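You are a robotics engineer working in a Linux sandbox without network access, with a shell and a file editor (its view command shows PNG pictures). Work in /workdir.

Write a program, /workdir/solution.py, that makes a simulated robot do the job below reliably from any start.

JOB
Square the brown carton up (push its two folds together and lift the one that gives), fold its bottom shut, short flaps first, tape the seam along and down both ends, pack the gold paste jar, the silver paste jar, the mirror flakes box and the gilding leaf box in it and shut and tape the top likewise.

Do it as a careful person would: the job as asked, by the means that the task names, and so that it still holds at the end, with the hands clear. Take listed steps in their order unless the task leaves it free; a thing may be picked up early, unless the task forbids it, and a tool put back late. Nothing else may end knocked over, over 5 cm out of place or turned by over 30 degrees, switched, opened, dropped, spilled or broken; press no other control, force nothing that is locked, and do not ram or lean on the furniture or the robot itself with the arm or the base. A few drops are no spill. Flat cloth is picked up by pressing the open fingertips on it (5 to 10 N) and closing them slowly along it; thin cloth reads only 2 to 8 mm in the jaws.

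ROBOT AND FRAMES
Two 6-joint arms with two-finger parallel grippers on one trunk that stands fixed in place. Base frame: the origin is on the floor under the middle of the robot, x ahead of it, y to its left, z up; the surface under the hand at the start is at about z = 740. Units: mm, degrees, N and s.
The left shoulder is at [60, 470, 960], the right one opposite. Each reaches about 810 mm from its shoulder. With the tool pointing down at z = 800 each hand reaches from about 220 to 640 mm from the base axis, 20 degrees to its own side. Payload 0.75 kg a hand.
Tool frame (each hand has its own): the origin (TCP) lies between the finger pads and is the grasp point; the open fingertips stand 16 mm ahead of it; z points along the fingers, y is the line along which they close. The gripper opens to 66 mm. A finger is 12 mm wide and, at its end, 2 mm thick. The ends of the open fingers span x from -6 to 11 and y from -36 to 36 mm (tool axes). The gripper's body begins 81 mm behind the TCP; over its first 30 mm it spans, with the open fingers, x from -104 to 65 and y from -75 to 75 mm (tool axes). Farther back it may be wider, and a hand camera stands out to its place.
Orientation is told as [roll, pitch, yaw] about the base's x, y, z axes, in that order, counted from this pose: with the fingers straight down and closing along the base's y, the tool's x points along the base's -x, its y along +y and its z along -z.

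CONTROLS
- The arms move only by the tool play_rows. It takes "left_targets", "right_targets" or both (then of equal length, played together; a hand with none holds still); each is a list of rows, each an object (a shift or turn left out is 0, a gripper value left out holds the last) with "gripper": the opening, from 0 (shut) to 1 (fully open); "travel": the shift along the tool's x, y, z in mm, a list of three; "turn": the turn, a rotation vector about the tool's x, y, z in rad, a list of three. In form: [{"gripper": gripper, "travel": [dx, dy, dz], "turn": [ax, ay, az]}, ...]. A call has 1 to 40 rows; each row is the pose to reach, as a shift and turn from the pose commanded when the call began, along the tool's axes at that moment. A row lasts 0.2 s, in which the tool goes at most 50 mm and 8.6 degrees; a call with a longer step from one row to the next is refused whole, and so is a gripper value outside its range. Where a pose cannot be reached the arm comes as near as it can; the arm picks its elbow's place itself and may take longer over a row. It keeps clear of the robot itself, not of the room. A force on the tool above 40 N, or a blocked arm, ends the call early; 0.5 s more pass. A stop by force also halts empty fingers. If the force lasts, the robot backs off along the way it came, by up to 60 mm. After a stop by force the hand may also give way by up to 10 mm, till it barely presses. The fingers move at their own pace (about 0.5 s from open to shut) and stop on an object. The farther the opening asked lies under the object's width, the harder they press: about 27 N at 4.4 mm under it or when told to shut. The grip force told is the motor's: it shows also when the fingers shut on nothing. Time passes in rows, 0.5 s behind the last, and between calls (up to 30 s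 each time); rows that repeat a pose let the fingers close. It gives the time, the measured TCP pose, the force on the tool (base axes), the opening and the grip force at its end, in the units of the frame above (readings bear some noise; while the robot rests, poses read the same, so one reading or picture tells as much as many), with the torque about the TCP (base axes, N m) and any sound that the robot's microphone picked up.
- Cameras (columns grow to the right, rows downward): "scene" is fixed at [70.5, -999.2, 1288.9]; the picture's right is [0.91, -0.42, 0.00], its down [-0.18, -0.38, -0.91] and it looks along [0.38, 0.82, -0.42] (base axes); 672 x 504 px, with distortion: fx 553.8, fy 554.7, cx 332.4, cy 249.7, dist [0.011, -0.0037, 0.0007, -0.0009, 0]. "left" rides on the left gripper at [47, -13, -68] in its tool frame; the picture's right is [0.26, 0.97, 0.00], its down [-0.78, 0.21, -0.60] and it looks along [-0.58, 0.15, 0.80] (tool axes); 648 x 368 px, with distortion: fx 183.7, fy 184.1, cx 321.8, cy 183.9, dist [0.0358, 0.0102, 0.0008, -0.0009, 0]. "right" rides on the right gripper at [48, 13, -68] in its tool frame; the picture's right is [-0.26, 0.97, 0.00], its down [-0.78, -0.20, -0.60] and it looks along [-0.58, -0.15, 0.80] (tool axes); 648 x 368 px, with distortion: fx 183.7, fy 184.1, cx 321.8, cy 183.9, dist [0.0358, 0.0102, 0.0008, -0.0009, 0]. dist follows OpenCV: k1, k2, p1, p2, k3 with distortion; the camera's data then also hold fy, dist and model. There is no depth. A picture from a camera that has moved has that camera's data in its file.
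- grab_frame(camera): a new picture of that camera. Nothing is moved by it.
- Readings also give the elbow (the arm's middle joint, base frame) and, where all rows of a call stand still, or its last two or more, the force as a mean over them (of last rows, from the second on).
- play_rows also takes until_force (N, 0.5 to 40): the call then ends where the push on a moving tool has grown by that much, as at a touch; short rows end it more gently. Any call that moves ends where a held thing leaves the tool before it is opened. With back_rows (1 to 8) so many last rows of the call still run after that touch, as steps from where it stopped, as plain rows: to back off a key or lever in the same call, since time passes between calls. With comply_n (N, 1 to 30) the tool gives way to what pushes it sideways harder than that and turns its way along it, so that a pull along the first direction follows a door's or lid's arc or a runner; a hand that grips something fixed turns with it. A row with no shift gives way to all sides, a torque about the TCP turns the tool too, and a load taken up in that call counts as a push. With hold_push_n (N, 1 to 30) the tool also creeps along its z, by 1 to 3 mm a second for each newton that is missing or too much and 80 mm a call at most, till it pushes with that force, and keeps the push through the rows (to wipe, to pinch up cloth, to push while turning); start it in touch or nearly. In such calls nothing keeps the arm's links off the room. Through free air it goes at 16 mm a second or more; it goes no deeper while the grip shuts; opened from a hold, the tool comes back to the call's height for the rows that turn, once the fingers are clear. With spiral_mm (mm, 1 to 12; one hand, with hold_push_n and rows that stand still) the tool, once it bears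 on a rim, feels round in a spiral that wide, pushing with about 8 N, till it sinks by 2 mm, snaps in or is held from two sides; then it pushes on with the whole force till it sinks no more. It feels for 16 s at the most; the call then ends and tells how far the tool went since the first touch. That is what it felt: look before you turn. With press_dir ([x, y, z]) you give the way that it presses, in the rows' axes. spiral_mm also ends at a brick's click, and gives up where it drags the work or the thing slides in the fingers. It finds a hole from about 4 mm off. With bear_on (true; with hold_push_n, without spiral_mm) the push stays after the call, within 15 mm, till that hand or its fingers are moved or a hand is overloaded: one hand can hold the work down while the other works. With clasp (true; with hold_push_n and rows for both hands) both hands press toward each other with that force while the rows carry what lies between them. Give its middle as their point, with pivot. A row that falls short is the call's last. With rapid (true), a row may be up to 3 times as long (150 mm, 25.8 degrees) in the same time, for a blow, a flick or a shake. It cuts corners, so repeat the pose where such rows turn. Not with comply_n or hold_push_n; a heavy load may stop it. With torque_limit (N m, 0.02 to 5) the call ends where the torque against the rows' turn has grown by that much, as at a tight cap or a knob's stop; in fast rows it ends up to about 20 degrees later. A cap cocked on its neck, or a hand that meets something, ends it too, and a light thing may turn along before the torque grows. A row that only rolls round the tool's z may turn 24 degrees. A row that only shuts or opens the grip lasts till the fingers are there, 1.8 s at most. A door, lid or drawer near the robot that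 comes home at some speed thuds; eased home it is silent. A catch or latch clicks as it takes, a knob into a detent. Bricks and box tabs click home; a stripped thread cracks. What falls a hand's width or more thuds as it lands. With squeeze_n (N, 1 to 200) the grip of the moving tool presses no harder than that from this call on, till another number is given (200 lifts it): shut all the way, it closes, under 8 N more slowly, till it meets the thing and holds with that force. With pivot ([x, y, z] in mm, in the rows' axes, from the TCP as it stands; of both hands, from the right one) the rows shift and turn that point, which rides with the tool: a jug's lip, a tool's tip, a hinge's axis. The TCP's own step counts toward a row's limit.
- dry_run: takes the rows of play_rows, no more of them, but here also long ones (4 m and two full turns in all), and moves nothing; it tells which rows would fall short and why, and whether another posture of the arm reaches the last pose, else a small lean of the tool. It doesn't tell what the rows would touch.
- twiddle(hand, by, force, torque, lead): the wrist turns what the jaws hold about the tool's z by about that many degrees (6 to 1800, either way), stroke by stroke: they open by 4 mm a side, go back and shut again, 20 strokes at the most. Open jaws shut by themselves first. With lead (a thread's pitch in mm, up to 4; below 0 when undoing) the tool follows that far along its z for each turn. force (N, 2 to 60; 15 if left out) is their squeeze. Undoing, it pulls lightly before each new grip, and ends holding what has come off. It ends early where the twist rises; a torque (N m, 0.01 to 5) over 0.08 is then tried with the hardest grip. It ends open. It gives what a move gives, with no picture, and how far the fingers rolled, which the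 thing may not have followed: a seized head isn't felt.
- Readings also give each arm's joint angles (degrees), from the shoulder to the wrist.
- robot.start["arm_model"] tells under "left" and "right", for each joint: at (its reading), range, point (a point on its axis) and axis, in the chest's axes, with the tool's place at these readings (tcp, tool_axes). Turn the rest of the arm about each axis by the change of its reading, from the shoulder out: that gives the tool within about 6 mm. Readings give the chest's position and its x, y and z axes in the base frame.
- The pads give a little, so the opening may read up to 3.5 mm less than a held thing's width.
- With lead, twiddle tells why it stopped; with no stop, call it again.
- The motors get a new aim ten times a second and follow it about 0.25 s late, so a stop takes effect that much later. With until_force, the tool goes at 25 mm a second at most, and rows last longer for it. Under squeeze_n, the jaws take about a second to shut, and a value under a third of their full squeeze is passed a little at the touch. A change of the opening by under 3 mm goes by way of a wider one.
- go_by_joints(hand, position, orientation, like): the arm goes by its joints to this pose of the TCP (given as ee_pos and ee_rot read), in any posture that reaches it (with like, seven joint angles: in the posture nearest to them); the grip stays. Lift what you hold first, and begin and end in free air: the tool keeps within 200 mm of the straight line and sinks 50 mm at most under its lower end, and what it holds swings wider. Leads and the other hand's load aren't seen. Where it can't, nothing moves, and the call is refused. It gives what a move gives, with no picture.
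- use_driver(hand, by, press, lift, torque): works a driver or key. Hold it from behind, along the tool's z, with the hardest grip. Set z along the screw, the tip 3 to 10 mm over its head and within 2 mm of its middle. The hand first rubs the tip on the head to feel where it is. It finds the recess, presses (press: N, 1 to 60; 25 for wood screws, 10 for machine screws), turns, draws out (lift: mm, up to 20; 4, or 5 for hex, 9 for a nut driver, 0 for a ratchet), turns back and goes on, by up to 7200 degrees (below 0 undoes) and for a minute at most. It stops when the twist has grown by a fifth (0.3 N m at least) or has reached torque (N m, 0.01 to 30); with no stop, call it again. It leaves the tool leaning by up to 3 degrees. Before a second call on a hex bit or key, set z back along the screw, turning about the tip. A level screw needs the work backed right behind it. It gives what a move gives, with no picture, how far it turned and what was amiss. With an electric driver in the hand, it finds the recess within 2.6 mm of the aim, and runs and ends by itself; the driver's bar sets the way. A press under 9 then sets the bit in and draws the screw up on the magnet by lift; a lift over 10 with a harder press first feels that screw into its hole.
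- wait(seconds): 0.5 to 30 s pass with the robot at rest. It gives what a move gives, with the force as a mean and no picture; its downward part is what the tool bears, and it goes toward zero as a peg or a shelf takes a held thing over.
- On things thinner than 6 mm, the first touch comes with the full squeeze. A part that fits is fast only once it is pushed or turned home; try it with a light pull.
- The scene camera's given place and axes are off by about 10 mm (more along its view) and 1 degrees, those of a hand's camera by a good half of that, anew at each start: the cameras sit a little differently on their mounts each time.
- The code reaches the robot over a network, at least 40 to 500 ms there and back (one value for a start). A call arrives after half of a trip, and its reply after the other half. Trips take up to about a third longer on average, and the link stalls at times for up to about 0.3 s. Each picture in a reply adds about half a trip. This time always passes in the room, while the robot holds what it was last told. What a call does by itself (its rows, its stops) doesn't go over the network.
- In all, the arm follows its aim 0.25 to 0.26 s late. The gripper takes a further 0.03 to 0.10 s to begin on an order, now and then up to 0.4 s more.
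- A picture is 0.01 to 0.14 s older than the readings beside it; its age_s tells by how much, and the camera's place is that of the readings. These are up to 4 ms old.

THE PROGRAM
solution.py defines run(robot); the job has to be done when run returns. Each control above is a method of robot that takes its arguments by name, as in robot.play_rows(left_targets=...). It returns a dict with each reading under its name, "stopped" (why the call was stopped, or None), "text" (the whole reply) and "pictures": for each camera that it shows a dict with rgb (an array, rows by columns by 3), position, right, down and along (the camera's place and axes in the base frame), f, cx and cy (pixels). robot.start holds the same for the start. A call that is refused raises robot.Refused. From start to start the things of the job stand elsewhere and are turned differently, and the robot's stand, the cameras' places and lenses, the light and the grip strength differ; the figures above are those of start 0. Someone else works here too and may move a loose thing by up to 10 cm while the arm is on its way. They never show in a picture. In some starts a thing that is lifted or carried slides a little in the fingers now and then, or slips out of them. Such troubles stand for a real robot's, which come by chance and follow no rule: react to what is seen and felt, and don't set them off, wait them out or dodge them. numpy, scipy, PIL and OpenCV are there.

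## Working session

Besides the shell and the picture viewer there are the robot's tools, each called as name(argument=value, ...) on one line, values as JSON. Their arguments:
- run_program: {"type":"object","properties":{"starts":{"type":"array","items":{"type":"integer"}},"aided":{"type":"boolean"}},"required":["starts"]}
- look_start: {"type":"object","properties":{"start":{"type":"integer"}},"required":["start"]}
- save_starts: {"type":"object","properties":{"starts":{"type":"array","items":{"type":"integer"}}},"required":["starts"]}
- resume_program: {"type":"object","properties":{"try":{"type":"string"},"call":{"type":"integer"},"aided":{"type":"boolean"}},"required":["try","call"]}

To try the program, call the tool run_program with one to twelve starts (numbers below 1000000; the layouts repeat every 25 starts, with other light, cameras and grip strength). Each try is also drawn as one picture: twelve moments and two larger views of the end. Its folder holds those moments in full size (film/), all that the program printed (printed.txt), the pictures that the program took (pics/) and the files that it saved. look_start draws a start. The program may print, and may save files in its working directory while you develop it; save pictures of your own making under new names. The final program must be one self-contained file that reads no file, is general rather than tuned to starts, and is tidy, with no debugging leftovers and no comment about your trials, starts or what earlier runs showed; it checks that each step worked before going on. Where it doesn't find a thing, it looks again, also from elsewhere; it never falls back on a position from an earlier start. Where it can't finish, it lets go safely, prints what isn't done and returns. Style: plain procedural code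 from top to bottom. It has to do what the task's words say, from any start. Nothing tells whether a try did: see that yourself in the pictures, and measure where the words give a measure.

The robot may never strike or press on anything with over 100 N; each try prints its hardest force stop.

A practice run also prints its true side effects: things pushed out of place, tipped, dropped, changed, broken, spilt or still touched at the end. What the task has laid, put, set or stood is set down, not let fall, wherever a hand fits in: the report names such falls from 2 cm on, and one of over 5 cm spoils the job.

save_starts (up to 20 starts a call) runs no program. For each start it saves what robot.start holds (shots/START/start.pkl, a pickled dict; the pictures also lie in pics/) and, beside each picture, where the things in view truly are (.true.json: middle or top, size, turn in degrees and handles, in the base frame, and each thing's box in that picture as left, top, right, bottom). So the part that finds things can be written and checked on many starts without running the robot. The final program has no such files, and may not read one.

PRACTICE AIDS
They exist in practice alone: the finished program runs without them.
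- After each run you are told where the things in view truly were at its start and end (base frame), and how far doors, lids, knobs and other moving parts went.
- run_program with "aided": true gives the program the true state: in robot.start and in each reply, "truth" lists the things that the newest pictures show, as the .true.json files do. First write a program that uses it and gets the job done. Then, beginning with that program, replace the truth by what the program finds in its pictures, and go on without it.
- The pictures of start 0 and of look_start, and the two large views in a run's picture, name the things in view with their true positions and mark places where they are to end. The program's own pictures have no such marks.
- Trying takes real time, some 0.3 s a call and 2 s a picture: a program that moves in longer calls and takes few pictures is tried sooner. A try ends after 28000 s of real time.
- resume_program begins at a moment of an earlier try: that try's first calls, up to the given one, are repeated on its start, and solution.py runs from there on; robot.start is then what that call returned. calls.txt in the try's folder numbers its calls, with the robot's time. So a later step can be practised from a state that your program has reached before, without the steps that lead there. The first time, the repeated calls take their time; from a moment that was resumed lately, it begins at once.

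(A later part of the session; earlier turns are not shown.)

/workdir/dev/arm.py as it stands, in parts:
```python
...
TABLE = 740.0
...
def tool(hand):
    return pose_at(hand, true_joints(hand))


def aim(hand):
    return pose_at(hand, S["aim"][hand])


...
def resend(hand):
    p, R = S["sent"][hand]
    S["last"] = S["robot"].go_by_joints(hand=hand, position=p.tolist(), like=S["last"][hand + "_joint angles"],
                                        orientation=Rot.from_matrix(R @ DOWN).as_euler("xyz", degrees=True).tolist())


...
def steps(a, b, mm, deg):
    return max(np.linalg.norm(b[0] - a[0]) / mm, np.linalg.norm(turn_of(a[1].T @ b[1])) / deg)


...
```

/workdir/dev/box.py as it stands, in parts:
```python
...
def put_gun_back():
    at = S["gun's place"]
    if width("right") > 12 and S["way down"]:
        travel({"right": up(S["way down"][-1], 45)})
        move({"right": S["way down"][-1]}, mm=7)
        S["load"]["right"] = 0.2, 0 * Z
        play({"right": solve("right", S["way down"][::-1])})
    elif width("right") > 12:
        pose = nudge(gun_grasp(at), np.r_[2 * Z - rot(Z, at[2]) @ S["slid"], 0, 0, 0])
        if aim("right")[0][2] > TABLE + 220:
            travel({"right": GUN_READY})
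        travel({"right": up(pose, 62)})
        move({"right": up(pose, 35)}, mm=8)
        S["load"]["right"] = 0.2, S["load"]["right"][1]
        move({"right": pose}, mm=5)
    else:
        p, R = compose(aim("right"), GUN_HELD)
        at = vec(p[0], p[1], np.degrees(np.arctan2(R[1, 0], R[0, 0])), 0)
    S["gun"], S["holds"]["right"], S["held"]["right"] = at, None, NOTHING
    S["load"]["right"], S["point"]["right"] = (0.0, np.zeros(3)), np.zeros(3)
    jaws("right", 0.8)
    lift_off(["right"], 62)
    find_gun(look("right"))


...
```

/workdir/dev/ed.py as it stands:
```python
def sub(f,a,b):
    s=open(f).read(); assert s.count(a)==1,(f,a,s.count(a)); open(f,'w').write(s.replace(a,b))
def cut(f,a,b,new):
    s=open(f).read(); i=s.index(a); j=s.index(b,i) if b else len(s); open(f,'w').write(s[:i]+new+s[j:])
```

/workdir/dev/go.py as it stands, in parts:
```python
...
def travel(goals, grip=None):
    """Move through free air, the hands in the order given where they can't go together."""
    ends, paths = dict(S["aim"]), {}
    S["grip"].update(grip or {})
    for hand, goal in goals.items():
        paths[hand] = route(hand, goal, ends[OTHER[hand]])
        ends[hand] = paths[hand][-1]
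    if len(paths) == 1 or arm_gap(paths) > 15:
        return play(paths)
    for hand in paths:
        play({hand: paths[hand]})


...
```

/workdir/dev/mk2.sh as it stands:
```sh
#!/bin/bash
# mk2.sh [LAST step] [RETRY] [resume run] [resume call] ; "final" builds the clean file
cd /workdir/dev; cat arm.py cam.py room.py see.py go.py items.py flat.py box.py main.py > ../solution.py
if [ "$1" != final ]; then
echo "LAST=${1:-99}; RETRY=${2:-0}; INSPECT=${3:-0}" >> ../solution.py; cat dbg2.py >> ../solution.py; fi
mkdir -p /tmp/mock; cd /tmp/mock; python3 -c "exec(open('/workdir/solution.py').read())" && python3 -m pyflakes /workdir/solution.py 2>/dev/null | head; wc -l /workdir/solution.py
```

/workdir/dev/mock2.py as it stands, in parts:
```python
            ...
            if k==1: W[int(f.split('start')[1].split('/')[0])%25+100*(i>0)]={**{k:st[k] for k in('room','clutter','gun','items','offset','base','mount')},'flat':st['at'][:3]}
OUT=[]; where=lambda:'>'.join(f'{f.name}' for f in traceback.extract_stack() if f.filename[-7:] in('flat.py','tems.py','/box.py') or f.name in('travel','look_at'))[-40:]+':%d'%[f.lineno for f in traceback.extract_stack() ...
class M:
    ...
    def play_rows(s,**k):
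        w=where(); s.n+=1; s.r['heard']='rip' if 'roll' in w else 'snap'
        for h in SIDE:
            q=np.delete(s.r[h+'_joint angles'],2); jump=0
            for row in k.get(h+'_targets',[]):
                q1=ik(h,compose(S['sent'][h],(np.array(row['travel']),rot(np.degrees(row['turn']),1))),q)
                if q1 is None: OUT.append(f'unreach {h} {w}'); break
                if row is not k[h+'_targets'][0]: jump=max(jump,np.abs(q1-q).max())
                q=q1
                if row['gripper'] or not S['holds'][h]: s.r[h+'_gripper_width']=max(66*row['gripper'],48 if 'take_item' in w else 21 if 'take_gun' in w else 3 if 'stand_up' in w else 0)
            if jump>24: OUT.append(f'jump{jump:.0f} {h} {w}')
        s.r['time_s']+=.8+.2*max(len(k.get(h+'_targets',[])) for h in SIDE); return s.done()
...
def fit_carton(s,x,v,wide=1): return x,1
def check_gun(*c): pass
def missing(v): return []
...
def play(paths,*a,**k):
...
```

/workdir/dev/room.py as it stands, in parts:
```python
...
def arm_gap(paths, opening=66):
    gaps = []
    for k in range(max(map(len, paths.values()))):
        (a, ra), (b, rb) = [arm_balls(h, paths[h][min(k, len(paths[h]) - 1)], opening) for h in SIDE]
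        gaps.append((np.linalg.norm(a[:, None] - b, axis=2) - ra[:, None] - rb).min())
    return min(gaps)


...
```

```bash
cd /workdir/dev && cat > /tmp/e.py <<'EOF'
exec(open('ed.py').read())
sub('go.py','''    if len(paths) == 1 or arm_gap(paths) > 15:
        return play(paths)
    for hand in paths:
        play({hand: paths[hand]})
''','''    for part in [paths] if len(paths) == 1 or arm_gap(paths) > 15 else [{hand: paths[hand]} for hand in paths]:
        play(part)
    for hand in paths:
        if steps(tool(hand), aim(hand), 13, 7) > 1:
            resend(hand)
''')
sub('box.py','''        if aim("right")[0][2] > TABLE + 220:
''','''        if steps(aim("right"), pose, 140, 20) > 1:
''')
EOF
python3 /tmp/e.py; sed -i "s/21 if 'take_gun' in w/21 if 'gun' in w/" mock2.py; timeout 500 python3 mock2.py 0 1 3 4 6 7 8 9 13 18 2>&1 | cut -c1-260; ./mk2.sh 99 1 1
```

```text
L0 cpu0 sim0 calls0 pics0 n <genexpr>
    for end in (e for e in ends if can_square(e, 12)):
                                   ~~~~~~~~~~^^^^^^^
  File "/workdir/dev/flatpy", line 51, in can_square
    if not path or ease(path) < 4 + spare / 3 or clearance(hand, path[:4], gun_boxes(gun_on_table(S["gun"])) + [STAND], 10) < 4 + spare:
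                                                                                     ~~~~~~~~~~~~^^^^^^^^^^
  File "/workdir/dev/roompy", line 115, in gun_on_table
    z, R = GUN_RESTS[int(at[3])]
                         ~~^^^
IndexError: index 3 is out of bounds for axis 0 with size 3

L1 cpu0 sim0 calls0 pics0 ndy = squaring_zone(S["at"]), can_square(S["at"], 0)
                                            ~~~~~~~~~~^^^^^^^^^^^^
  File "/workdir/dev/flatpy", line 51, in can_square
    if not path or ease(path) < 4 + spare / 3 or clearance(hand, path[:4], gun_boxes(gun_on_table(S["gun"])) + [STAND], 10) < 4 + spare:
                                                                                     ~~~~~~~~~~~~^^^^^^^^^^
  File "/workdir/dev/roompy", line 115, in gun_on_table
    z, R = GUN_RESTS[int(at[3])]
                         ~~^^^
IndexError: index 3 is out of bounds for axis 0 with size 3

L3 cpu0 sim0 calls0 pics0 
L4 cpu0 sim0 calls0 pics0 
L6 cpu0 sim0 calls0 pics0 
L7 cpu0 sim0 calls0 pics0 
L8 cpu0 sim0 calls0 pics0 
L9 cpu0 sim0 calls0 pics0 
L13 cpu0 sim0 calls0 pics0 
L18 cpu0 sim0 calls0 pics0 
2280 /workdir/solution.py
```

```bash
cd /workdir/dev && sed -i "s/^OUT=\[\]; where=/for w in W.values(): w['gun']=w[\"gun's place\"]=np.r_[w['gun'][:3],0]\nOUT=[]; where=/" mock2.py; timeout 560 python3 mock2.py 0 1 3 4 6 7 8 9 13 18 2>&1 | cut -c1-260
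```

```text
L0 cpu2 sim32 calls17 pics9 [gil l [405 117]>[490 220]]; [slide [430   0 -78]];  in square_up
    find_carton()
    ~~~~~~~~~~~^^
  File "/workdir/dev/gopy", line 203, in find_carton
    merit = share - belied(carton_boxes(stance, x), views) / 2
                    ~~~~~~^^^^^^^^^^^^^^^^^^^^^^^^^^^^^^^^
  File "/workdir/dev/seepy", line 197, in belied
    seen = nparray([in_sight(view, points) for view in views])
                     ~~~~~~~~^^^^^^^^^^^^^^
  File "/workdir/dev/seepy", line 61, in in_sight
    cam = camera(view)
  File "/workdir/dev/campy", line 17, in camera
    name = view["name"]
           ~~~~^^^^^^^^
TypeError: 'int' object is not subscriptable

L1 cpu3 sim53 calls27 pics12 [gil l [376 141]>[370 170]]; [mir r [507 -11]>[ 590 -600]]; [slide [ 339 -124  -39]]
L3 cpu4 sim84 calls47 pics18 [gil l [463 125]>[480 150]]; [sil r [567 -49]>[ 590 -130]]; [mir l [453 -41]>[380 160]]; [gol l [372 -50]>[550 200]]; [slide [ 348 -197  -28]]
L4 cpu3 sim70 calls37 pics15 [sil l [620  51]>[510 120]]; [mir l [393  89]>[470 200]]; [gil r [565 -75]>[ 600 -190]]; [slide [410 -80 -90]]
L6 cpu6 sim103 calls52 pics15 [gil r [522  -7]>[ 580 -160]]; [mir l [299  59]>[300 150]]; stand6 left square_up>make_room>put_aside>take_item:60; stand6 left square_up>make_room>put_aside>take_item:61; stand-1 left square_up>make_room>put_aside>take_item:70; [
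L7 cpu2 sim64 calls32 pics9 [gol l [343 166]>[290 170]]; [raise [356 -41 -97]]
L8 cpu4 sim88 calls47 pics18 [mir l [542  43]>[540  80]]; [gil r [602 -99]>[ 600 -280]]; [gol r [439  65]>[ 580 -200]]; [sil r [329  91]>[ 580 -370]]; [slide [ 411 -160  -91]]
L9 cpu3 sim64 calls37 pics15 [gil l [551  47]>[490 190]]; [mir l [345  98]>[350 160]]; [sil l [430  42]>[410 230]]; [slide [ 430 -100 -104]]
L13 cpu2 sim33 calls17 pics9 [mir l [470  42]>[550 230]]; [slide [ 410 -100 -104]]
L18 cpu5 sim74 calls37 pics15 [gil l [581  51]>[540  90]]; [sil r [466 -96]>[ 640 -270]]; [gol r [350 -66]>[ 370 -530]]; [slide [ 392 -167  -62]]
```

```bash
cd /workdir/dev && sed -i "s/^def check_gun(\*c): pass/def check_gun(*c): pass\ndef belied(*a): return 0/" mock2.py; timeout 560 python3 mock2.py $(seq 0 24) 2>&1 | sed -E 's/\[(gil|mir|sil|gol|slide|raise)[^;]*;? ?//g' | cut -c1-230
```

```text
L0 cpu11 sim769 calls350 pics116 arms4 tape_seam>lay_tape>travel:436; arms2 shut_flaps>hold_short_and_fold_long:159; arms4 shut_flaps>hold_short_and_fold_long>fold:37
L1 cpu13 sim817 calls377 pics128 
L2 cpu11 sim790 calls353 pics113 
L3 cpu13 sim843 calls387 pics131 
L4 cpu11 sim802 calls370 pics122 
L5 cpu9 sim778 calls353 pics113 
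L6 cpu14 sim796 calls363 pics116 stand6 left square_up>make_room>put_aside>take_item:60; stand6 left square_up>make_room>put_aside>take_item:61; stand-1 left square_up>make_room>put_aside>take_item:70; 
L7 cpu9 sim760 calls343 pics110 
L8 cpu11 sim821 calls380 pics125 near3 left pack>travel:543
L9 cpu12 sim813 calls370 pics122 
L10 cpu10 sim807 calls370 pics122 
L11 cpu14 sim803 calls356 pics116 
L12 cpu8 sim810 calls363 pics124 elbow25 left ake_item>plan>bring_in_reach>drag>travel:101; 
L13 cpu10 sim782 calls350 pics116 
L14 cpu9 sim832 calls380 pics125 
L15 cpu14 sim796 calls366 pics121 stand6 right pe_seam>take_gun><genexpr>>reach_for_gun:311; stand6 right pe_seam>take_gun><genexpr>>reach_for_gun:314; stand6 right tape_seam>take_gun>grip_gun:242; stand6 right tape_seam>take_gun:
L16 cpu10 sim807 calls362 pics119 
L17 cpu15 sim854 calls397 pics134 
L18 cpu12 sim829 calls376 pics124 
L19 cpu9 sim785 calls352 pics116 
L20 cpu10 sim830 calls380 pics125 
L21 cpu10 sim790 calls360 pics119 stand6 right >take_gun><genexpr>>reach_for_gun>travel:305; stand7 right tape_seam>put_gun_back>travel:347
L22 cpu9 sim813 calls371 pics122 
L23 cpu12 sim822 calls376 pics124 
L24 cpu8 sim785 calls350 pics116 elbow22 left pack>take_item>travel:47
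```

```bash
cd /workdir/dev && ./mk2.sh 99 1 1; mkdir -p bak77 && cp arm.py cam.py room.py see.py go.py items.py flat.py box.py main.py bak77/
```

```text
2280 /workdir/solution.py
```

run_program(starts=[418,425,426,428,429,431,432,433,434,438], aided=true)

```text
start 418: the program ran to its end; ended at 1046 s after 615 calls; force stops 0; side effects: none; picture: runs/077_start418/film.png
truly, at the start (base frame, mm): brown carton middle [431.0, -283.0, 742.0], turned -62.0 degrees; gold paste jar middle [350.0, -65.0, 758.0], turned 168.0 degrees; brown carton inside top [397.0, -302.0, 813.0], turned -62.0 degrees; silver paste jar middle [467.0, -95.0, 758.0], turned 41.0 degrees; mirror flakes box middle [619.0, -156.0, 757.0], turned -67.0 degrees; gilding leaf box middle [578.0, 51.0, 754.0], turned -100.0 degrees; brown carton back bottom flap middle [426.0, -445.0, 751.0], turned to 0.0 degrees (shut 90.0, open 0.0); brown carton right bottom flap middle [444.0, -470.0, 744.0], turned to -0.0 degrees (shut 90.0, open 0.0); brown carton back wall middle [498.0, -407.0, 751.0], turned to 178.0 degrees (shut 90.0, open 0.0); brown carton right wall middle [512.0, -433.0, 744.0], turned to 2.0 degrees (shut 90.0, open 0.0); brown carton front bottom flap middle [360.0, -322.0, 742.0], turned to 0.0 degrees (shut 90.0, open 0.0); brown carton left bottom flap middle [349.0, -294.0, 748.0], turned to 0.0 degrees (shut 90.0, open 0.0); brown carton back top flap middle [569.0, -368.0, 751.0], turned to 0.0 degrees (shut 90.0, open 0.0); brown carton left wall middle [417.0, -257.0, 748.0], turned to 2.0 degrees (shut 90.0, open 0.0); red tape gun middle [510.0, -608.0, 769.0], turned 15.0 degrees; brown carton front top flap middle [503.0,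 -245.0, 742.0], turned to 0.0 degrees (shut 90.0, open 0.0)
truly, at the end (base frame, mm): brown carton middle [389.0, 43.0, 787.0], turned -13.0 degrees; brown carton left wall middle [274.0, -4.0, 787.0], turned to 89.5 degrees (shut 90.0, open 0.0); brown carton left top flap middle [309.0, -12.0, 829.0], turned to 90.0 degrees (shut 90.0, open 0.0); brown carton back top flap middle [366.0, -63.0, 833.0], turned to 90.1 degrees (shut 90.0, open 0.0); brown carton front top flap middle [381.0, 8.0, 833.0], turned to 90.3 degrees (shut 90.0, open 0.0); brown carton back wall middle [357.0, -97.0, 787.0], turned to 90.5 degrees (shut 90.0, open 0.0); brown carton back bottom flap middle [366.0, -63.0, 742.0], turned to 90.0 degrees (shut 90.0, open 0.0); brown carton right wall middle [472.0, -51.0, 787.0], turned to 89.5 degrees (shut 90.0, open 0.0)
truly, parts that move: brown carton back bottom flap turns from 90 (shut) to 0 (open) degrees: 0 at the start, -10.3 to 90.4 on the way, 90 at the end; brown carton right bottom flap turns from 90 (shut) to 0 (open) degrees: -0 at the start, -0 to 154.6 on the way, 89.7 at the end; brown carton back wall turns from 90 (shut) to 0 (open) degrees: 178 at the start, 45 to 178 on the way, 90.5 at the end; brown carton right wall turns from 90 (shut) to 0 (open) degrees: 2 at the start, 2 to 135 on the way, 89.5 at the end; brown carton front bottom flap turns from 90 (shut) to 0 (open) degrees: 0 at the start, -1.2 to 90.4 on the way, 90 at the end; brown carton left bottom flap turns from 90 (shut) to 0 (open) degrees: 0 at the start, 0 to 154.9 on the way, 89.7 at the end; brown carton back top flap turns from 90 (shut) to 0 (open) degrees: 0 at the start, -101.5 to 90.3 on the way, 90.1 at the end; brown carton left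 wall turns from 90 (shut) to 0 (open) degrees: 2 at the start, 2 to 135 on the way, 89.5 at the end

start 425: the program ran to its end; ended at 952 s after 523 calls; force stops 0; side effects: none; picture: runs/077_start425/film.png
truly, at the start (base frame, mm): brown carton middle [331.0, -67.0, 742.0], turned -74.0 degrees; gold paste jar middle [598.0, 205.0, 758.0], turned -50.0 degrees; brown carton inside top [293.0, -79.0, 813.0], turned -74.0 degrees; silver paste jar middle [368.0, 260.0, 758.0], turned -60.0 degrees; mirror flakes box middle [598.0, 104.0, 757.0], turned -165.0 degrees; gilding leaf box middle [406.0, 113.0, 754.0], turned -152.0 degrees; brown carton left bottom flap middle [248.0, -60.0, 748.0], turned to 0.0 degrees (shut 90.0, open 0.0); brown carton front bottom flap middle [253.0, -90.0, 742.0], turned to 0.0 degrees (shut 90.0, open 0.0); brown carton left wall middle [323.0, -39.0, 748.0], turned to 2.0 degrees (shut 90.0, open 0.0); brown carton back bottom flap middle [293.0, -225.0, 751.0], turned to 0.0 degrees (shut 90.0, open 0.0); brown carton left top flap middle [397.0, -17.0, 748.0], turned to 0.0 degrees (shut 90.0, open 0.0); brown carton back wall middle [371.0, -202.0, 751.0], turned to 178.0 degrees (shut 90.0, open 0.0); brown carton front top flap middle [409.0, -45.0, 742.0], turned to 0.0 degrees (shut 90.0, open 0.0); brown carton right bottom flap middle [305.0, -252.0, 744.0], turned to -0.0 degrees (shut 90.0, open 0.0); brown carton right wall middle [379.0, -231.0, 744.0], turned to 2.0 degrees (shut 90.0, open 0.0); brown carton back top flap middle [449.0, -179.0, 751.0], turned to 0.0 degrees (shut 90.0, open 0.0)
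truly, at the end (base frame, mm): brown carton middle [384.0, 32.0, 787.0], turned -12.0 degrees; brown carton left wall middle [270.0, -18.0, 787.0], turned to 90.0 degrees (shut 90.0, open 0.0); brown carton left top flap middle [305.0, -26.0, 829.0], turned to 90.0 degrees (shut 90.0, open 0.0); brown carton back top flap middle [362.0, -74.0, 833.0], turned to 90.2 degrees (shut 90.0, open 0.0); brown carton front top flap middle [377.0, -3.0, 833.0], turned to 90.3 degrees (shut 90.0, open 0.0); brown carton back wall middle [355.0, -109.0, 787.0], turned to 90.0 degrees (shut 90.0, open 0.0); brown carton back bottom flap middle [362.0, -74.0, 742.0], turned to 90.0 degrees (shut 90.0, open 0.0); brown carton right wall middle [469.0, -60.0, 787.0], turned to 90.0 degrees (shut 90.0, open 0.0)
truly, parts that move: brown carton left bottom flap turns from 90 (shut) to 0 (open) degrees: 0 at the start, 0 to 152.3 on the way, 89.7 at the end; brown carton front bottom flap turns from 90 (shut) to 0 (open) degrees: 0 at the start, -0.6 to 90.4 on the way, 90 at the end; brown carton left wall turns from 90 (shut) to 0 (open) degrees: 2 at the start, 2 to 135 on the way, 90 at the end; brown carton back bottom flap turns from 90 (shut) to 0 (open) degrees: 0 at the start, -10.3 to 90.4 on the way, 90 at the end; brown carton left top flap turns from 90 (shut) to 0 (open) degrees: 0 at the start, 0 to 131.2 on the way, 90 at the end; brown carton back wall turns from 90 (shut) to 0 (open) degrees: 178 at the start, 45 to 178 on the way, 90 at the end; brown carton front top flap turns from 90 (shut) to 0 (open) degrees: 0 at the start, -95 to 90.3 on the way, 90.3 at the end; brown carton right bottom flap turns from 90 (shut) to 0 (open) degrees: -0 at the start, -0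 to 153 on the way, 89.7 at the end

start 426: the program ran to its end; ended at 1035 s after 594 calls; force stops 0; side effects: none; picture: runs/077_start426/film.png
truly, at the start (base frame, mm): brown carton middle [412.0, -181.0, 742.0], turned -39.0 degrees; gold paste jar middle [563.0, 130.0, 758.0], turned 138.0 degrees; brown carton inside top [387.0, -212.0, 813.0], turned -39.0 degrees; silver paste jar middle [475.0, 141.0, 758.0], turned 152.0 degrees; mirror flakes box middle [506.0, -13.0, 757.0], turned -113.0 degrees; gilding leaf box middle [374.0, 139.0, 754.0], turned 121.0 degrees; brown carton back bottom flap middle [469.0, -332.0, 751.0], turned to 0.0 degrees (shut 90.0, open 0.0); brown carton back wall middle [521.0, -269.0, 751.0], turned to 178.0 degrees (shut 90.0, open 0.0); red tape gun middle [428.0, -476.0, 769.0], turned 22.0 degrees; brown carton right wall middle [544.0, -288.0, 744.0], turned to 2.0 degrees (shut 90.0, open 0.0); brown carton front bottom flap middle [361.0, -244.0, 742.0], turned to 0.0 degrees (shut 90.0, open 0.0); brown carton back top flap middle [572.0, -206.0, 751.0], turned to 0.0 degrees (shut 90.0, open 0.0); brown carton left bottom flap middle [340.0, -222.0, 748.0], turned to 0.0 degrees (shut 90.0, open 0.0); brown carton right top flap middle [593.0, -228.0, 744.0], turned to -0.0 degrees (shut 90.0, open 0.0); brown carton left top flap middle [438.0, -102.0, 748.0], turned to 0.0 degrees (shut 90.0, open 0.0); brown carton left wall middle [389.0, -162.0, 748.0], turned to 2.0 degrees (shut 90.0, open 0.0)
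truly, at the end (base frame, mm): brown carton middle [390.0, 36.0, 787.0], turned -13.0 degrees; brown carton left wall middle [275.0, -11.0, 787.0], turned to 90.1 degrees (shut 90.0, open 0.0); brown carton left top flap middle [309.0, -19.0, 829.0], turned to 90.0 degrees (shut 90.0, open 0.0); brown carton back top flap middle [365.0, -69.0, 833.0], turned to 90.0 degrees (shut 90.0, open 0.0); brown carton front top flap middle [382.0, 1.0, 833.0], turned to 90.3 degrees (shut 90.0, open 0.0); brown carton back wall middle [357.0, -104.0, 787.0], turned to 89.9 degrees (shut 90.0, open 0.0); brown carton back bottom flap middle [365.0, -69.0, 742.0], turned to 90.0 degrees (shut 90.0, open 0.0); brown carton right top flap middle [438.0, -49.0, 829.0], turned to 90.0 degrees (shut 90.0, open 0.0); brown carton right wall middle [473.0, -58.0, 787.0], turned to 90.1 degrees (shut 90.0, open 0.0)
truly, parts that move: brown carton back bottom flap turns from 90 (shut) to 0 (open) degrees: 0 at the start, -10 to 90.4 on the way, 90 at the end; brown carton back wall turns from 90 (shut) to 0 (open) degrees: 178 at the start, 45 to 178 on the way, 89.9 at the end; brown carton right wall turns from 90 (shut) to 0 (open) degrees: 2 at the start, 2 to 135 on the way, 90.1 at the end; brown carton front bottom flap turns from 90 (shut) to 0 (open) degrees: 0 at the start, -1.6 to 90.4 on the way, 90 at the end; brown carton back top flap turns from 90 (shut) to 0 (open) degrees: 0 at the start, -99.1 to 90.3 on the way, 90 at the end; brown carton left bottom flap turns from 90 (shut) to 0 (open) degrees: 0 at the start, 0 to 151.2 on the way, 89.7 at the end; brown carton right top flap turns from 90 (shut) to 0 (open) degrees: -0 at the start, -0.4 to 129.7 on the way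, 90 at the end; brown carton left top flap turns from 90 (shut) to 0 (open) degrees: 0 at the start, 0 to 126.8 on the way, 90 at the end

start 428: the program ran to its end; ended at 1157 s after 575 calls; force stops 0; side effects: none; picture: runs/077_start428/film.png
truly, at the start (base frame, mm): brown carton middle [456.0, -247.0, 742.0], turned -28.0 degrees; gold paste jar middle [372.0, -47.0, 758.0], turned 172.0 degrees; brown carton inside top [437.0, -282.0, 813.0], turned -28.0 degrees; silver paste jar middle [566.0, -46.0, 758.0], turned 27.0 degrees; mirror flakes box middle [453.0, -38.0, 757.0], turned -89.0 degrees; gilding leaf box middle [463.0, 127.0, 754.0], turned -19.0 degrees; brown carton left bottom flap middle [393.0, -302.0, 748.0], turned to 0.0 degrees (shut 90.0, open 0.0); brown carton front bottom flap middle [418.0, -319.0, 742.0], turned to 0.0 degrees (shut 90.0, open 0.0); brown carton back bottom flap middle [542.0, -384.0, 751.0], turned to 0.0 degrees (shut 90.0, open 0.0); brown carton left wall middle [429.0, -233.0, 748.0], turned to 2.0 degrees (shut 90.0, open 0.0); brown carton right bottom flap middle [571.0, -394.0, 744.0], turned to -0.0 degrees (shut 90.0, open 0.0); red tape gun middle [501.0, -562.0, 769.0], turned 20.0 degrees; brown carton back wall middle [580.0, -312.0, 751.0], turned to 178.0 degrees (shut 90.0, open 0.0); brown carton left top flap middle [465.0, -164.0, 748.0], turned to 0.0 degrees (shut 90.0, open 0.0); brown carton front top flap middle [493.0, -175.0, 742.0], turned to 0.0 degrees (shut 90.0, open 0.0); brown carton back top flap middle [617.0, -240.0, 751.0], turned to 0.0 degrees (shut 90.0, open 0.0)
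truly, at the end (base frame, mm): brown carton middle [383.0, 38.0, 787.0], turned -11.0 degrees; brown carton left wall middle [270.0, -13.0, 787.0], turned to 89.7 degrees (shut 90.0, open 0.0); brown carton left top flap middle [305.0, -20.0, 829.0], turned to 90.0 degrees (shut 90.0, open 0.0); brown carton back top flap middle [363.0, -68.0, 833.0], turned to 90.1 degrees (shut 90.0, open 0.0); brown carton front top flap middle [376.0, 3.0, 833.0], turned to 90.3 degrees (shut 90.0, open 0.0); brown carton back wall middle [356.0, -103.0, 787.0], turned to 90.3 degrees (shut 90.0, open 0.0); brown carton back bottom flap middle [363.0, -68.0, 742.0], turned to 90.0 degrees (shut 90.0, open 0.0); brown carton right wall middle [469.0, -53.0, 787.0], turned to 89.7 degrees (shut 90.0, open 0.0)
truly, parts that move: brown carton left bottom flap turns from 90 (shut) to 0 (open) degrees: 0 at the start, 0 to 153.5 on the way, 89.7 at the end; brown carton front bottom flap turns from 90 (shut) to 0 (open) degrees: 0 at the start, 0 to 90.4 on the way, 90 at the end; brown carton back bottom flap turns from 90 (shut) to 0 (open) degrees: 0 at the start, -8.6 to 90.4 on the way, 90 at the end; brown carton left wall turns from 90 (shut) to 0 (open) degrees: 2 at the start, 2 to 135 on the way, 89.7 at the end; brown carton right bottom flap turns from 90 (shut) to 0 (open) degrees: -0 at the start, -0 to 154.4 on the way, 89.7 at the end; brown carton back wall turns from 90 (shut) to 0 (open) degrees: 178 at the start, 45 to 178 on the way, 90.3 at the end; brown carton left top flap turns from 90 (shut) to 0 (open) degrees: 0 at the start, 0 to 125.2 on the way, 90 at the end; brown carton front top flap turns from 90 (shut) to 0 (open) degrees: 0 at the start, -93.3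 to 90.3 on the way, 90.3 at the end

start 429: the program ran to its end; ended at 938 s after 570 calls; force stops 0; side effects: none; picture: runs/077_start429/film.png
truly, at the start (base frame, mm): brown carton middle [336.0, -99.0, 742.0], turned -63.0 degrees; gold paste jar middle [313.0, 186.0, 758.0], turned -153.0 degrees; brown carton inside top [301.0, -117.0, 813.0], turned -63.0 degrees; silver paste jar middle [618.0, 43.0, 758.0], turned 137.0 degrees; mirror flakes box middle [393.0, 84.0, 757.0], turned 69.0 degrees; gilding leaf box middle [562.0, -83.0, 754.0], turned -128.0 degrees; brown carton back wall middle [400.0, -224.0, 751.0], turned to 178.0 degrees (shut 90.0, open 0.0); brown carton right wall middle [413.0, -251.0, 744.0], turned to 2.0 degrees (shut 90.0, open 0.0); brown carton back top flap middle [472.0, -187.0, 751.0], turned to 0.0 degrees (shut 90.0, open 0.0); brown carton back bottom flap middle [327.0, -261.0, 751.0], turned to 0.0 degrees (shut 90.0, open 0.0); brown carton right top flap middle [482.0, -215.0, 744.0], turned to -0.0 degrees (shut 90.0, open 0.0); brown carton right bottom flap middle [344.0, -286.0, 744.0], turned to -0.0 degrees (shut 90.0, open 0.0); brown carton left wall middle [322.0, -72.0, 748.0], turned to 2.0 degrees (shut 90.0, open 0.0); brown carton front top flap middle [409.0, -62.0, 742.0], turned to 0.0 degrees (shut 90.0, open 0.0); brown carton front bottom flap middle [264.0, -136.0, 742.0], turned to 0.0 degrees (shut 90.0, open 0.0); brown carton left top flap middle [391.0, -37.0, 748.0], turned to 0.0 degrees (shut 90.0, open 0.0)
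truly, at the end (base frame, mm): brown carton middle [380.0, 35.0, 787.0], turned -13.0 degrees; brown carton left wall middle [264.0, -13.0, 787.0], turned to 90.3 degrees (shut 90.0, open 0.0); brown carton left top flap middle [299.0, -21.0, 829.0], turned to 90.0 degrees (shut 90.0, open 0.0); brown carton back top flap middle [355.0, -70.0, 833.0], turned to 90.0 degrees (shut 90.0, open 0.0); brown carton front top flap middle [372.0, 0.0, 833.0], turned to 90.3 degrees (shut 90.0, open 0.0); brown carton back wall middle [347.0, -105.0, 787.0], turned to 89.7 degrees (shut 90.0, open 0.0); brown carton right top flap middle [428.0, -49.0, 829.0], turned to 90.0 degrees (shut 90.0, open 0.0); brown carton right wall middle [463.0, -58.0, 787.0], turned to 90.3 degrees (shut 90.0, open 0.0)
truly, parts that move: brown carton back wall turns from 90 (shut) to 0 (open) degrees: 178 at the start, 45 to 178 on the way, 89.7 at the end; brown carton right wall turns from 90 (shut) to 0 (open) degrees: 2 at the start, 2 to 135 on the way, 90.3 at the end; brown carton back top flap turns from 90 (shut) to 0 (open) degrees: 0 at the start, -100.7 to 90.3 on the way, 90 at the end; brown carton back bottom flap turns from 90 (shut) to 0 (open) degrees: 0 at the start, -10 to 90.4 on the way, 90 at the end; brown carton right top flap turns from 90 (shut) to 0 (open) degrees: -0 at the start, -0 to 129.2 on the way, 90 at the end; brown carton right bottom flap turns from 90 (shut) to 0 (open) degrees: -0 at the start, -0 to 152.5 on the way, 89.7 at the end; brown carton left wall turns from 90 (shut) to 0 (open) degrees: 2 at the start, 2 to 135 on the way, 90.3 at the end; brown carton front top flap turns from 90 (shut) to 0 (open) degrees: 0 at the start, -92.8 to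 90.3 on the way, 90.3 at the end

start 431: the program ran to its end; ended at 924 s after 531 calls; force stops 0; side effects: none; picture: runs/077_start431/film.png
truly, at the start (base frame, mm): brown carton middle [387.0, -180.0, 742.0], turned -67.0 degrees; gold paste jar middle [207.0, -32.0, 758.0], turned 5.0 degrees; brown carton inside top [351.0, -196.0, 813.0], turned -67.0 degrees; silver paste jar middle [500.0, 97.0, 758.0], turned 88.0 degrees; mirror flakes box middle [301.0, 57.0, 757.0], turned 0.0 degrees; gilding leaf box middle [523.0, -6.0, 754.0], turned 17.0 degrees; brown carton right wall middle [454.0, -337.0, 744.0], turned to 2.0 degrees (shut 90.0, open 0.0); brown carton back wall middle [442.0, -309.0, 751.0], turned to 178.0 degrees (shut 90.0, open 0.0); brown carton right bottom flap middle [382.0, -367.0, 744.0], turned to -0.0 degrees (shut 90.0, open 0.0); brown carton back bottom flap middle [367.0, -341.0, 751.0], turned to 0.0 degrees (shut 90.0, open 0.0); brown carton right top flap middle [525.0, -307.0, 744.0], turned to -0.0 degrees (shut 90.0, open 0.0); brown carton back top flap middle [517.0, -277.0, 751.0], turned to 0.0 degrees (shut 90.0, open 0.0); red tape gun middle [392.0, -600.0, 769.0], turned 12.0 degrees; brown carton front bottom flap middle [312.0, -212.0, 742.0], turned to 0.0 degrees (shut 90.0, open 0.0); brown carton left top flap middle [447.0, -122.0, 748.0], turned to 0.0 degrees (shut 90.0, open 0.0); brown carton left wall middle [375.0, -153.0, 748.0], turned to 2.0 degrees (shut 90.0, open 0.0)
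truly, at the end (base frame, mm): brown carton middle [383.0, 42.0, 787.0], turned -12.0 degrees; brown carton left wall middle [269.0, -7.0, 787.0], turned to 89.6 degrees (shut 90.0, open 0.0); brown carton left top flap middle [304.0, -15.0, 829.0], turned to 90.0 degrees (shut 90.0, open 0.0); brown carton back top flap middle [362.0, -64.0, 833.0], turned to 90.2 degrees (shut 90.0, open 0.0); brown carton front top flap middle [376.0, 7.0, 833.0], turned to 90.3 degrees (shut 90.0, open 0.0); brown carton back wall middle [354.0, -99.0, 787.0], turned to 90.4 degrees (shut 90.0, open 0.0); brown carton back bottom flap middle [362.0, -64.0, 742.0], turned to 90.0 degrees (shut 90.0, open 0.0); brown carton right wall middle [468.0, -50.0, 787.0], turned to 89.6 degrees (shut 90.0, open 0.0)
truly, parts that move: brown carton right wall turns from 90 (shut) to 0 (open) degrees: 2 at the start, 2 to 135 on the way, 89.6 at the end; brown carton back wall turns from 90 (shut) to 0 (open) degrees: 178 at the start, 45 to 178 on the way, 90.4 at the end; brown carton right bottom flap turns from 90 (shut) to 0 (open) degrees: -0 at the start, -0 to 154.3 on the way, 89.7 at the end; brown carton back bottom flap turns from 90 (shut) to 0 (open) degrees: 0 at the start, -9 to 90.4 on the way, 90 at the end; brown carton right top flap turns from 90 (shut) to 0 (open) degrees: -0 at the start, -0 to 129.1 on the way, 90 at the end; brown carton back top flap turns from 90 (shut) to 0 (open) degrees: 0 at the start, -100.3 to 90.4 on the way, 90.2 at the end; brown carton front bottom flap turns from 90 (shut) to 0 (open) degrees: 0 at the start, 0 to 90.4 on the way, 90 at the end; brown carton left top flap turns from 90 (shut) to 0 (open) degrees: 0 at the start, 0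 to 127.3 on the way, 90 at the end

start 432: the program ran to its end; ended at 983 s after 504 calls; force stops 0; side effects: none; picture: runs/077_start432/film.png
truly, at the start (base frame, mm): gold paste jar middle [338.0, 167.0, 758.0], turned 19.0 degrees; brown carton inside top [315.0, -24.0, 813.0], turned -97.0 degrees; silver paste jar middle [446.0, 137.0, 758.0], turned -123.0 degrees; mirror flakes box middle [610.0, 169.0, 757.0], turned 85.0 degrees; gilding leaf box middle [431.0, 245.0, 754.0], turned -179.0 degrees; brown carton back wall middle [338.0, -167.0, 751.0], turned to 178.0 degrees (shut 90.0, open 0.0); brown carton left wall middle [358.0, 1.0, 748.0], turned to 2.0 degrees (shut 90.0, open 0.0); brown carton back bottom flap middle [257.0, -158.0, 751.0], turned to 0.0 degrees (shut 90.0, open 0.0); brown carton front bottom flap middle [274.0, -19.0, 742.0], turned to 0.0 degrees (shut 90.0, open 0.0); brown carton left bottom flap middle [281.0, 10.0, 748.0], turned to 0.0 degrees (shut 90.0, open 0.0); brown carton back top flap middle [419.0, -177.0, 751.0], turned to 0.0 degrees (shut 90.0, open 0.0); brown carton front top flap middle [435.0, -38.0, 742.0], turned to 0.0 degrees (shut 90.0, open 0.0); brown carton left top flap middle [435.0, -8.0, 748.0], turned to 0.0 degrees (shut 90.0, open 0.0); red tape gun middle [428.0, -451.0, 769.0], turned 19.0 degrees
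truly, at the end (base frame, mm): brown carton middle [382.0, 40.0, 787.0], turned -12.0 degrees; brown carton left wall middle [268.0, -9.0, 787.0], turned to 89.9 degrees (shut 90.0, open 0.0); brown carton left top flap middle [302.0, -16.0, 829.0], turned to 90.0 degrees (shut 90.0, open 0.0); brown carton back top flap middle [360.0, -65.0, 833.0], turned to 90.1 degrees (shut 90.0, open 0.0); brown carton front top flap middle [375.0, 5.0, 833.0], turned to 90.3 degrees (shut 90.0, open 0.0); brown carton back wall middle [352.0, -100.0, 787.0], turned to 90.1 degrees (shut 90.0, open 0.0); brown carton right top flap middle [432.0, -44.0, 829.0], turned to 90.0 degrees (shut 90.0, open 0.0)
truly, parts that move: brown carton back wall turns from 90 (shut) to 0 (open) degrees: 178 at the start, 45 to 178 on the way, 90.1 at the end; brown carton left wall turns from 90 (shut) to 0 (open) degrees: 2 at the start, 2 to 135 on the way, 89.9 at the end; brown carton back bottom flap turns from 90 (shut) to 0 (open) degrees: 0 at the start, -9.6 to 90.4 on the way, 90 at the end; brown carton front bottom flap turns from 90 (shut) to 0 (open) degrees: 0 at the start, -1.9 to 90.3 on the way, 90 at the end; brown carton left bottom flap turns from 90 (shut) to 0 (open) degrees: 0 at the start, 0 to 149.2 on the way, 89.7 at the end; brown carton back top flap turns from 90 (shut) to 0 (open) degrees: 0 at the start, -99.1 to 90.3 on the way, 90.1 at the end; brown carton front top flap turns from 90 (shut) to 0 (open) degrees: 0 at the start, -97.2 to 90.3 on the way, 90.3 at the end; brown carton left top flap turns from 90 (shut) to 0 (open) degrees: 0 at the start, 0 to 129.4 on the way, 90 at the end

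start 433: the program ran to its end; ended at 930 s after 547 calls; force stops 0; side effects: none; picture: runs/077_start433/film.png
truly, at the start (base frame, mm): brown carton middle [405.0, -260.0, 742.0], turned -90.0 degrees; gold paste jar middle [430.0, 67.0, 758.0], turned 122.0 degrees; brown carton inside top [366.0, -260.0, 813.0], turned -90.0 degrees; silver paste jar middle [321.0, 92.0, 758.0], turned -31.0 degrees; mirror flakes box middle [533.0, 46.0, 757.0], turned -21.0 degrees; gilding leaf box middle [593.0, -94.0, 754.0], turned -74.0 degrees; brown carton left bottom flap middle [328.0, -230.0, 748.0], turned to 0.0 degrees (shut 90.0, open 0.0); brown carton left wall middle [405.0, -230.0, 748.0], turned to 2.0 degrees (shut 90.0, open 0.0); brown carton front bottom flap middle [324.0, -260.0, 742.0], turned to 0.0 degrees (shut 90.0, open 0.0); brown carton left top flap middle [483.0, -230.0, 748.0], turned to 0.0 degrees (shut 90.0, open 0.0); brown carton back bottom flap middle [324.0, -400.0, 751.0], turned to 0.0 degrees (shut 90.0, open 0.0); brown carton front top flap middle [486.0, -260.0, 742.0], turned to 0.0 degrees (shut 90.0, open 0.0); brown carton back wall middle [405.0, -400.0, 751.0], turned to 178.0 degrees (shut 90.0, open 0.0); brown carton right bottom flap middle [328.0, -430.0, 744.0], turned to -0.0 degrees (shut 90.0, open 0.0); brown carton back top flap middle [486.0, -400.0, 751.0], turned to 0.0 degrees (shut 90.0, open 0.0)
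truly, at the end (base frame, mm): brown carton middle [376.0, 38.0, 787.0], turned -11.0 degrees; brown carton left wall middle [261.0, -13.0, 787.0], turned to 90.6 degrees (shut 90.0, open 0.0); brown carton left top flap middle [296.0, -20.0, 829.0], turned to 90.0 degrees (shut 90.0, open 0.0); brown carton back top flap middle [353.0, -68.0, 833.0], turned to 90.1 degrees (shut 90.0, open 0.0); brown carton front top flap middle [369.0, 3.0, 833.0], turned to 90.3 degrees (shut 90.0, open 0.0); brown carton back wall middle [346.0, -103.0, 787.0], turned to 89.4 degrees (shut 90.0, open 0.0)
truly, parts that move: brown carton left bottom flap turns from 90 (shut) to 0 (open) degrees: 0 at the start, 0 to 153.7 on the way, 89.7 at the end; brown carton left wall turns from 90 (shut) to 0 (open) degrees: 2 at the start, 2 to 135 on the way, 90.6 at the end; brown carton front bottom flap turns from 90 (shut) to 0 (open) degrees: 0 at the start, -2.1 to 90.4 on the way, 90 at the end; brown carton left top flap turns from 90 (shut) to 0 (open) degrees: 0 at the start, 0 to 131.1 on the way, 90 at the end; brown carton back bottom flap turns from 90 (shut) to 0 (open) degrees: 0 at the start, -9.9 to 90.4 on the way, 90 at the end; brown carton front top flap turns from 90 (shut) to 0 (open) degrees: 0 at the start, -97.2 to 90.3 on the way, 90.3 at the end; brown carton back wall turns from 90 (shut) to 0 (open) degrees: 178 at the start, 45 to 178 on the way, 89.4 at the end; brown carton right bottom flap turns from 90 (shut) to 0 (open) degrees: -0 at the start, -0 to 151.6 on the way, 89.7 at the end

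start 434: the program ran to its end; ended at 913 s after 534 calls; force stops 0; side effects: none; picture: runs/077_start434/film.png
truly, at the start (base frame, mm): brown carton middle [480.0, -130.0, 742.0], turned -113.0 degrees; gold paste jar middle [591.0, 186.0, 758.0], turned 84.0 degrees; brown carton inside top [444.0, -114.0, 813.0], turned -113.0 degrees; silver paste jar middle [429.0, 40.0, 758.0], turned -40.0 degrees; mirror flakes box middle [344.0, 96.0, 757.0], turned 104.0 degrees; gilding leaf box middle [550.0, 45.0, 754.0], turned -74.0 degrees; brown carton back bottom flap middle [350.0, -226.0, 751.0], turned to 0.0 degrees (shut 90.0, open 0.0); brown carton front bottom flap middle [406.0, -98.0, 742.0], turned to 0.0 degrees (shut 90.0, open 0.0); brown carton left bottom flap middle [421.0, -72.0, 748.0], turned to 0.0 degrees (shut 90.0, open 0.0); brown carton back wall middle [425.0, -258.0, 751.0], turned to 178.0 degrees (shut 90.0, open 0.0); brown carton left wall middle [492.0, -102.0, 748.0], turned to 2.0 degrees (shut 90.0, open 0.0); brown carton right bottom flap middle [342.0, -255.0, 744.0], turned to -0.0 degrees (shut 90.0, open 0.0); brown carton back top flap middle [500.0, -291.0, 751.0], turned to 0.0 degrees (shut 90.0, open 0.0); brown carton front top flap middle [555.0, -162.0, 742.0], turned to 0.0 degrees (shut 90.0, open 0.0); brown carton left top flap middle [563.0, -133.0, 748.0], turned to 0.0 degrees (shut 90.0, open 0.0); red tape gun middle [450.0, -477.0, 769.0], turned 10.0 degrees
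truly, at the end (base frame, mm): brown carton middle [382.0, 38.0, 787.0], turned -11.0 degrees; brown carton left wall middle [267.0, -12.0, 787.0], turned to 91.2 degrees (shut 90.0, open 0.0); brown carton left top flap middle [301.0, -20.0, 829.0], turned to 90.0 degrees (shut 90.0, open 0.0); brown carton back top flap middle [358.0, -67.0, 833.0], turned to 90.1 degrees (shut 90.0, open 0.0); brown carton front top flap middle [375.0, 3.0, 833.0], turned to 90.3 degrees (shut 90.0, open 0.0); brown carton back wall middle [351.0, -102.0, 787.0], turned to 88.8 degrees (shut 90.0, open 0.0)
truly, parts that move: brown carton back bottom flap turns from 90 (shut) to 0 (open) degrees: 0 at the start, -9.4 to 90.4 on the way, 90 at the end; brown carton front bottom flap turns from 90 (shut) to 0 (open) degrees: 0 at the start, -1.5 to 90.4 on the way, 90 at the end; brown carton left bottom flap turns from 90 (shut) to 0 (open) degrees: 0 at the start, 0 to 151.6 on the way, 89.7 at the end; brown carton back wall turns from 90 (shut) to 0 (open) degrees: 178 at the start, 45 to 178 on the way, 88.8 at the end; brown carton left wall turns from 90 (shut) to 0 (open) degrees: 2 at the start, 2 to 135 on the way, 91.2 at the end; brown carton right bottom flap turns from 90 (shut) to 0 (open) degrees: -0 at the start, -0 to 154.1 on the way, 89.7 at the end; brown carton back top flap turns from 90 (shut) to 0 (open) degrees: 0 at the start, -101.5 to 90.3 on the way, 90.1 at the end; brown carton front top flap turns from 90 (shut) to 0 (open) degrees: 0 at the start, -95.4 to 90.3 on the way, 90.3 at the end

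start 438: the program ran to its end; ended at 740 s after 390 calls; force stops 0; side effects: none; picture: runs/077_start438/film.png
truly, at the start (base frame, mm): brown carton middle [405.0, -110.0, 742.0], turned -90.0 degrees; gold paste jar middle [586.0, 137.0, 758.0], turned 128.0 degrees; brown carton inside top [365.0, -110.0, 813.0], turned -90.0 degrees; silver paste jar middle [299.0, 128.0, 758.0], turned -148.0 degrees; mirror flakes box middle [461.0, 40.0, 757.0], turned 99.0 degrees; gilding leaf box middle [434.0, 200.0, 754.0], turned -126.0 degrees; brown carton left bottom flap middle [328.0, -80.0, 748.0], turned to 0.0 degrees (shut 90.0, open 0.0); brown carton front bottom flap middle [324.0, -110.0, 742.0], turned to 0.0 degrees (shut 90.0, open 0.0); brown carton left wall middle [405.0, -80.0, 748.0], turned to 2.0 degrees (shut 90.0, open 0.0); brown carton back bottom flap middle [324.0, -250.0, 751.0], turned to 0.0 degrees (shut 90.0, open 0.0); brown carton back wall middle [405.0, -250.0, 751.0], turned to 178.0 degrees (shut 90.0, open 0.0); brown carton left top flap middle [482.0, -80.0, 748.0], turned to 0.0 degrees (shut 90.0, open 0.0); brown carton front top flap middle [486.0, -110.0, 742.0], turned to 0.0 degrees (shut 90.0, open 0.0); brown carton back top flap middle [486.0, -250.0, 751.0], turned to 0.0 degrees (shut 90.0, open 0.0); red tape gun middle [439.0, -476.0, 769.0], turned 10.0 degrees
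truly, at the end (base frame, mm): brown carton middle [398.0, 39.0, 856.0], turned 167.0 degrees; gold paste jar middle [586.0, 137.0, 758.0], turned 128.0 degrees; brown carton inside top [382.0, -31.0, 896.0], turned 167.0 degrees; silver paste jar middle [299.0, 128.0, 758.0], turned -148.0 degrees; mirror flakes box middle [543.0, 226.0, 757.0], turned 153.0 degrees; gilding leaf box middle [452.0, 135.0, 754.0], turned -120.0 degrees; brown carton right wall middle [282.0, -8.0, 856.0], turned to 90.1 degrees (shut 90.0, open 0.0); brown carton right bottom flap middle [317.0, -16.0, 897.0], turned to 92.4 degrees (shut 90.0, open 0.0); brown carton right top flap middle [282.0, -8.0, 779.0], turned to -0.0 degrees (shut 90.0, open 0.0); brown carton back bottom flap middle [374.0, -66.0, 902.0], turned to 90.3 degrees (shut 90.0, open 0.0); brown carton front bottom flap middle [390.0, 4.0, 902.0], turned to 90.4 degrees (shut 90.0, open 0.0); brown carton back wall middle [366.0, -101.0, 856.0], turned to 89.9 degrees (shut 90.0, open 0.0); brown carton back top flap middle [366.0, -101.0, 775.0], turned to 0.6 degrees (shut 90.0, open 0.0); brown carton left bottom flap middle [446.0, -46.0, 897.0], turned to 91.4 degrees (shut 90.0, open 0.0); brown carton front top flap middle [398.0, 39.0, 775.0], turned to 0.3 degrees (shut 90.0, open 0.0); brown carton left wall middle [481.0, -54.0, 856.0], turned to 90.1 degrees (shut 90.0, open 0.0)
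truly, parts that move: brown carton left bottom flap turns from 90 (shut) to 0 (open) degrees: 0 at the start, 0 to 153.8 on the way, 91.4 at the end; brown carton front bottom flap turns from 90 (shut) to 0 (open) degrees: 0 at the start, -0.1 to 90.4 on the way, 90.4 at the end; brown carton left wall turns from 90 (shut) to 0 (open) degrees: 2 at the start, 2 to 135 on the way, 90.1 at the end; brown carton back bottom flap turns from 90 (shut) to 0 (open) degrees: 0 at the start, -8.9 to 90.5 on the way, 90.3 at the end; brown carton back wall turns from 90 (shut) to 0 (open) degrees: 178 at the start, 45 to 178 on the way, 89.9 at the end; brown carton left top flap turns from 90 (shut) to 0 (open) degrees: 0 at the start, 0 to 0 on the way, 0 at the end; brown carton front top flap turns from 90 (shut) to 0 (open) degrees: 0 at the start, 0 to 2.4 on the way, 0.3 at the end; brown carton back top flap turns from 90 (shut) to 0 (open) degrees: 0 at the start, -1.2 to 0.6 on the way, 0.6 at the end
Stopped: the fingers met something on their way to the tape gun. Not done: tape the bottom, turn it over, open the top, pack the gold paste jar, pack the silver paste jar, pack the mirror flakes box, pack the gilding leaf box, fold the top shut, tape the top.
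```

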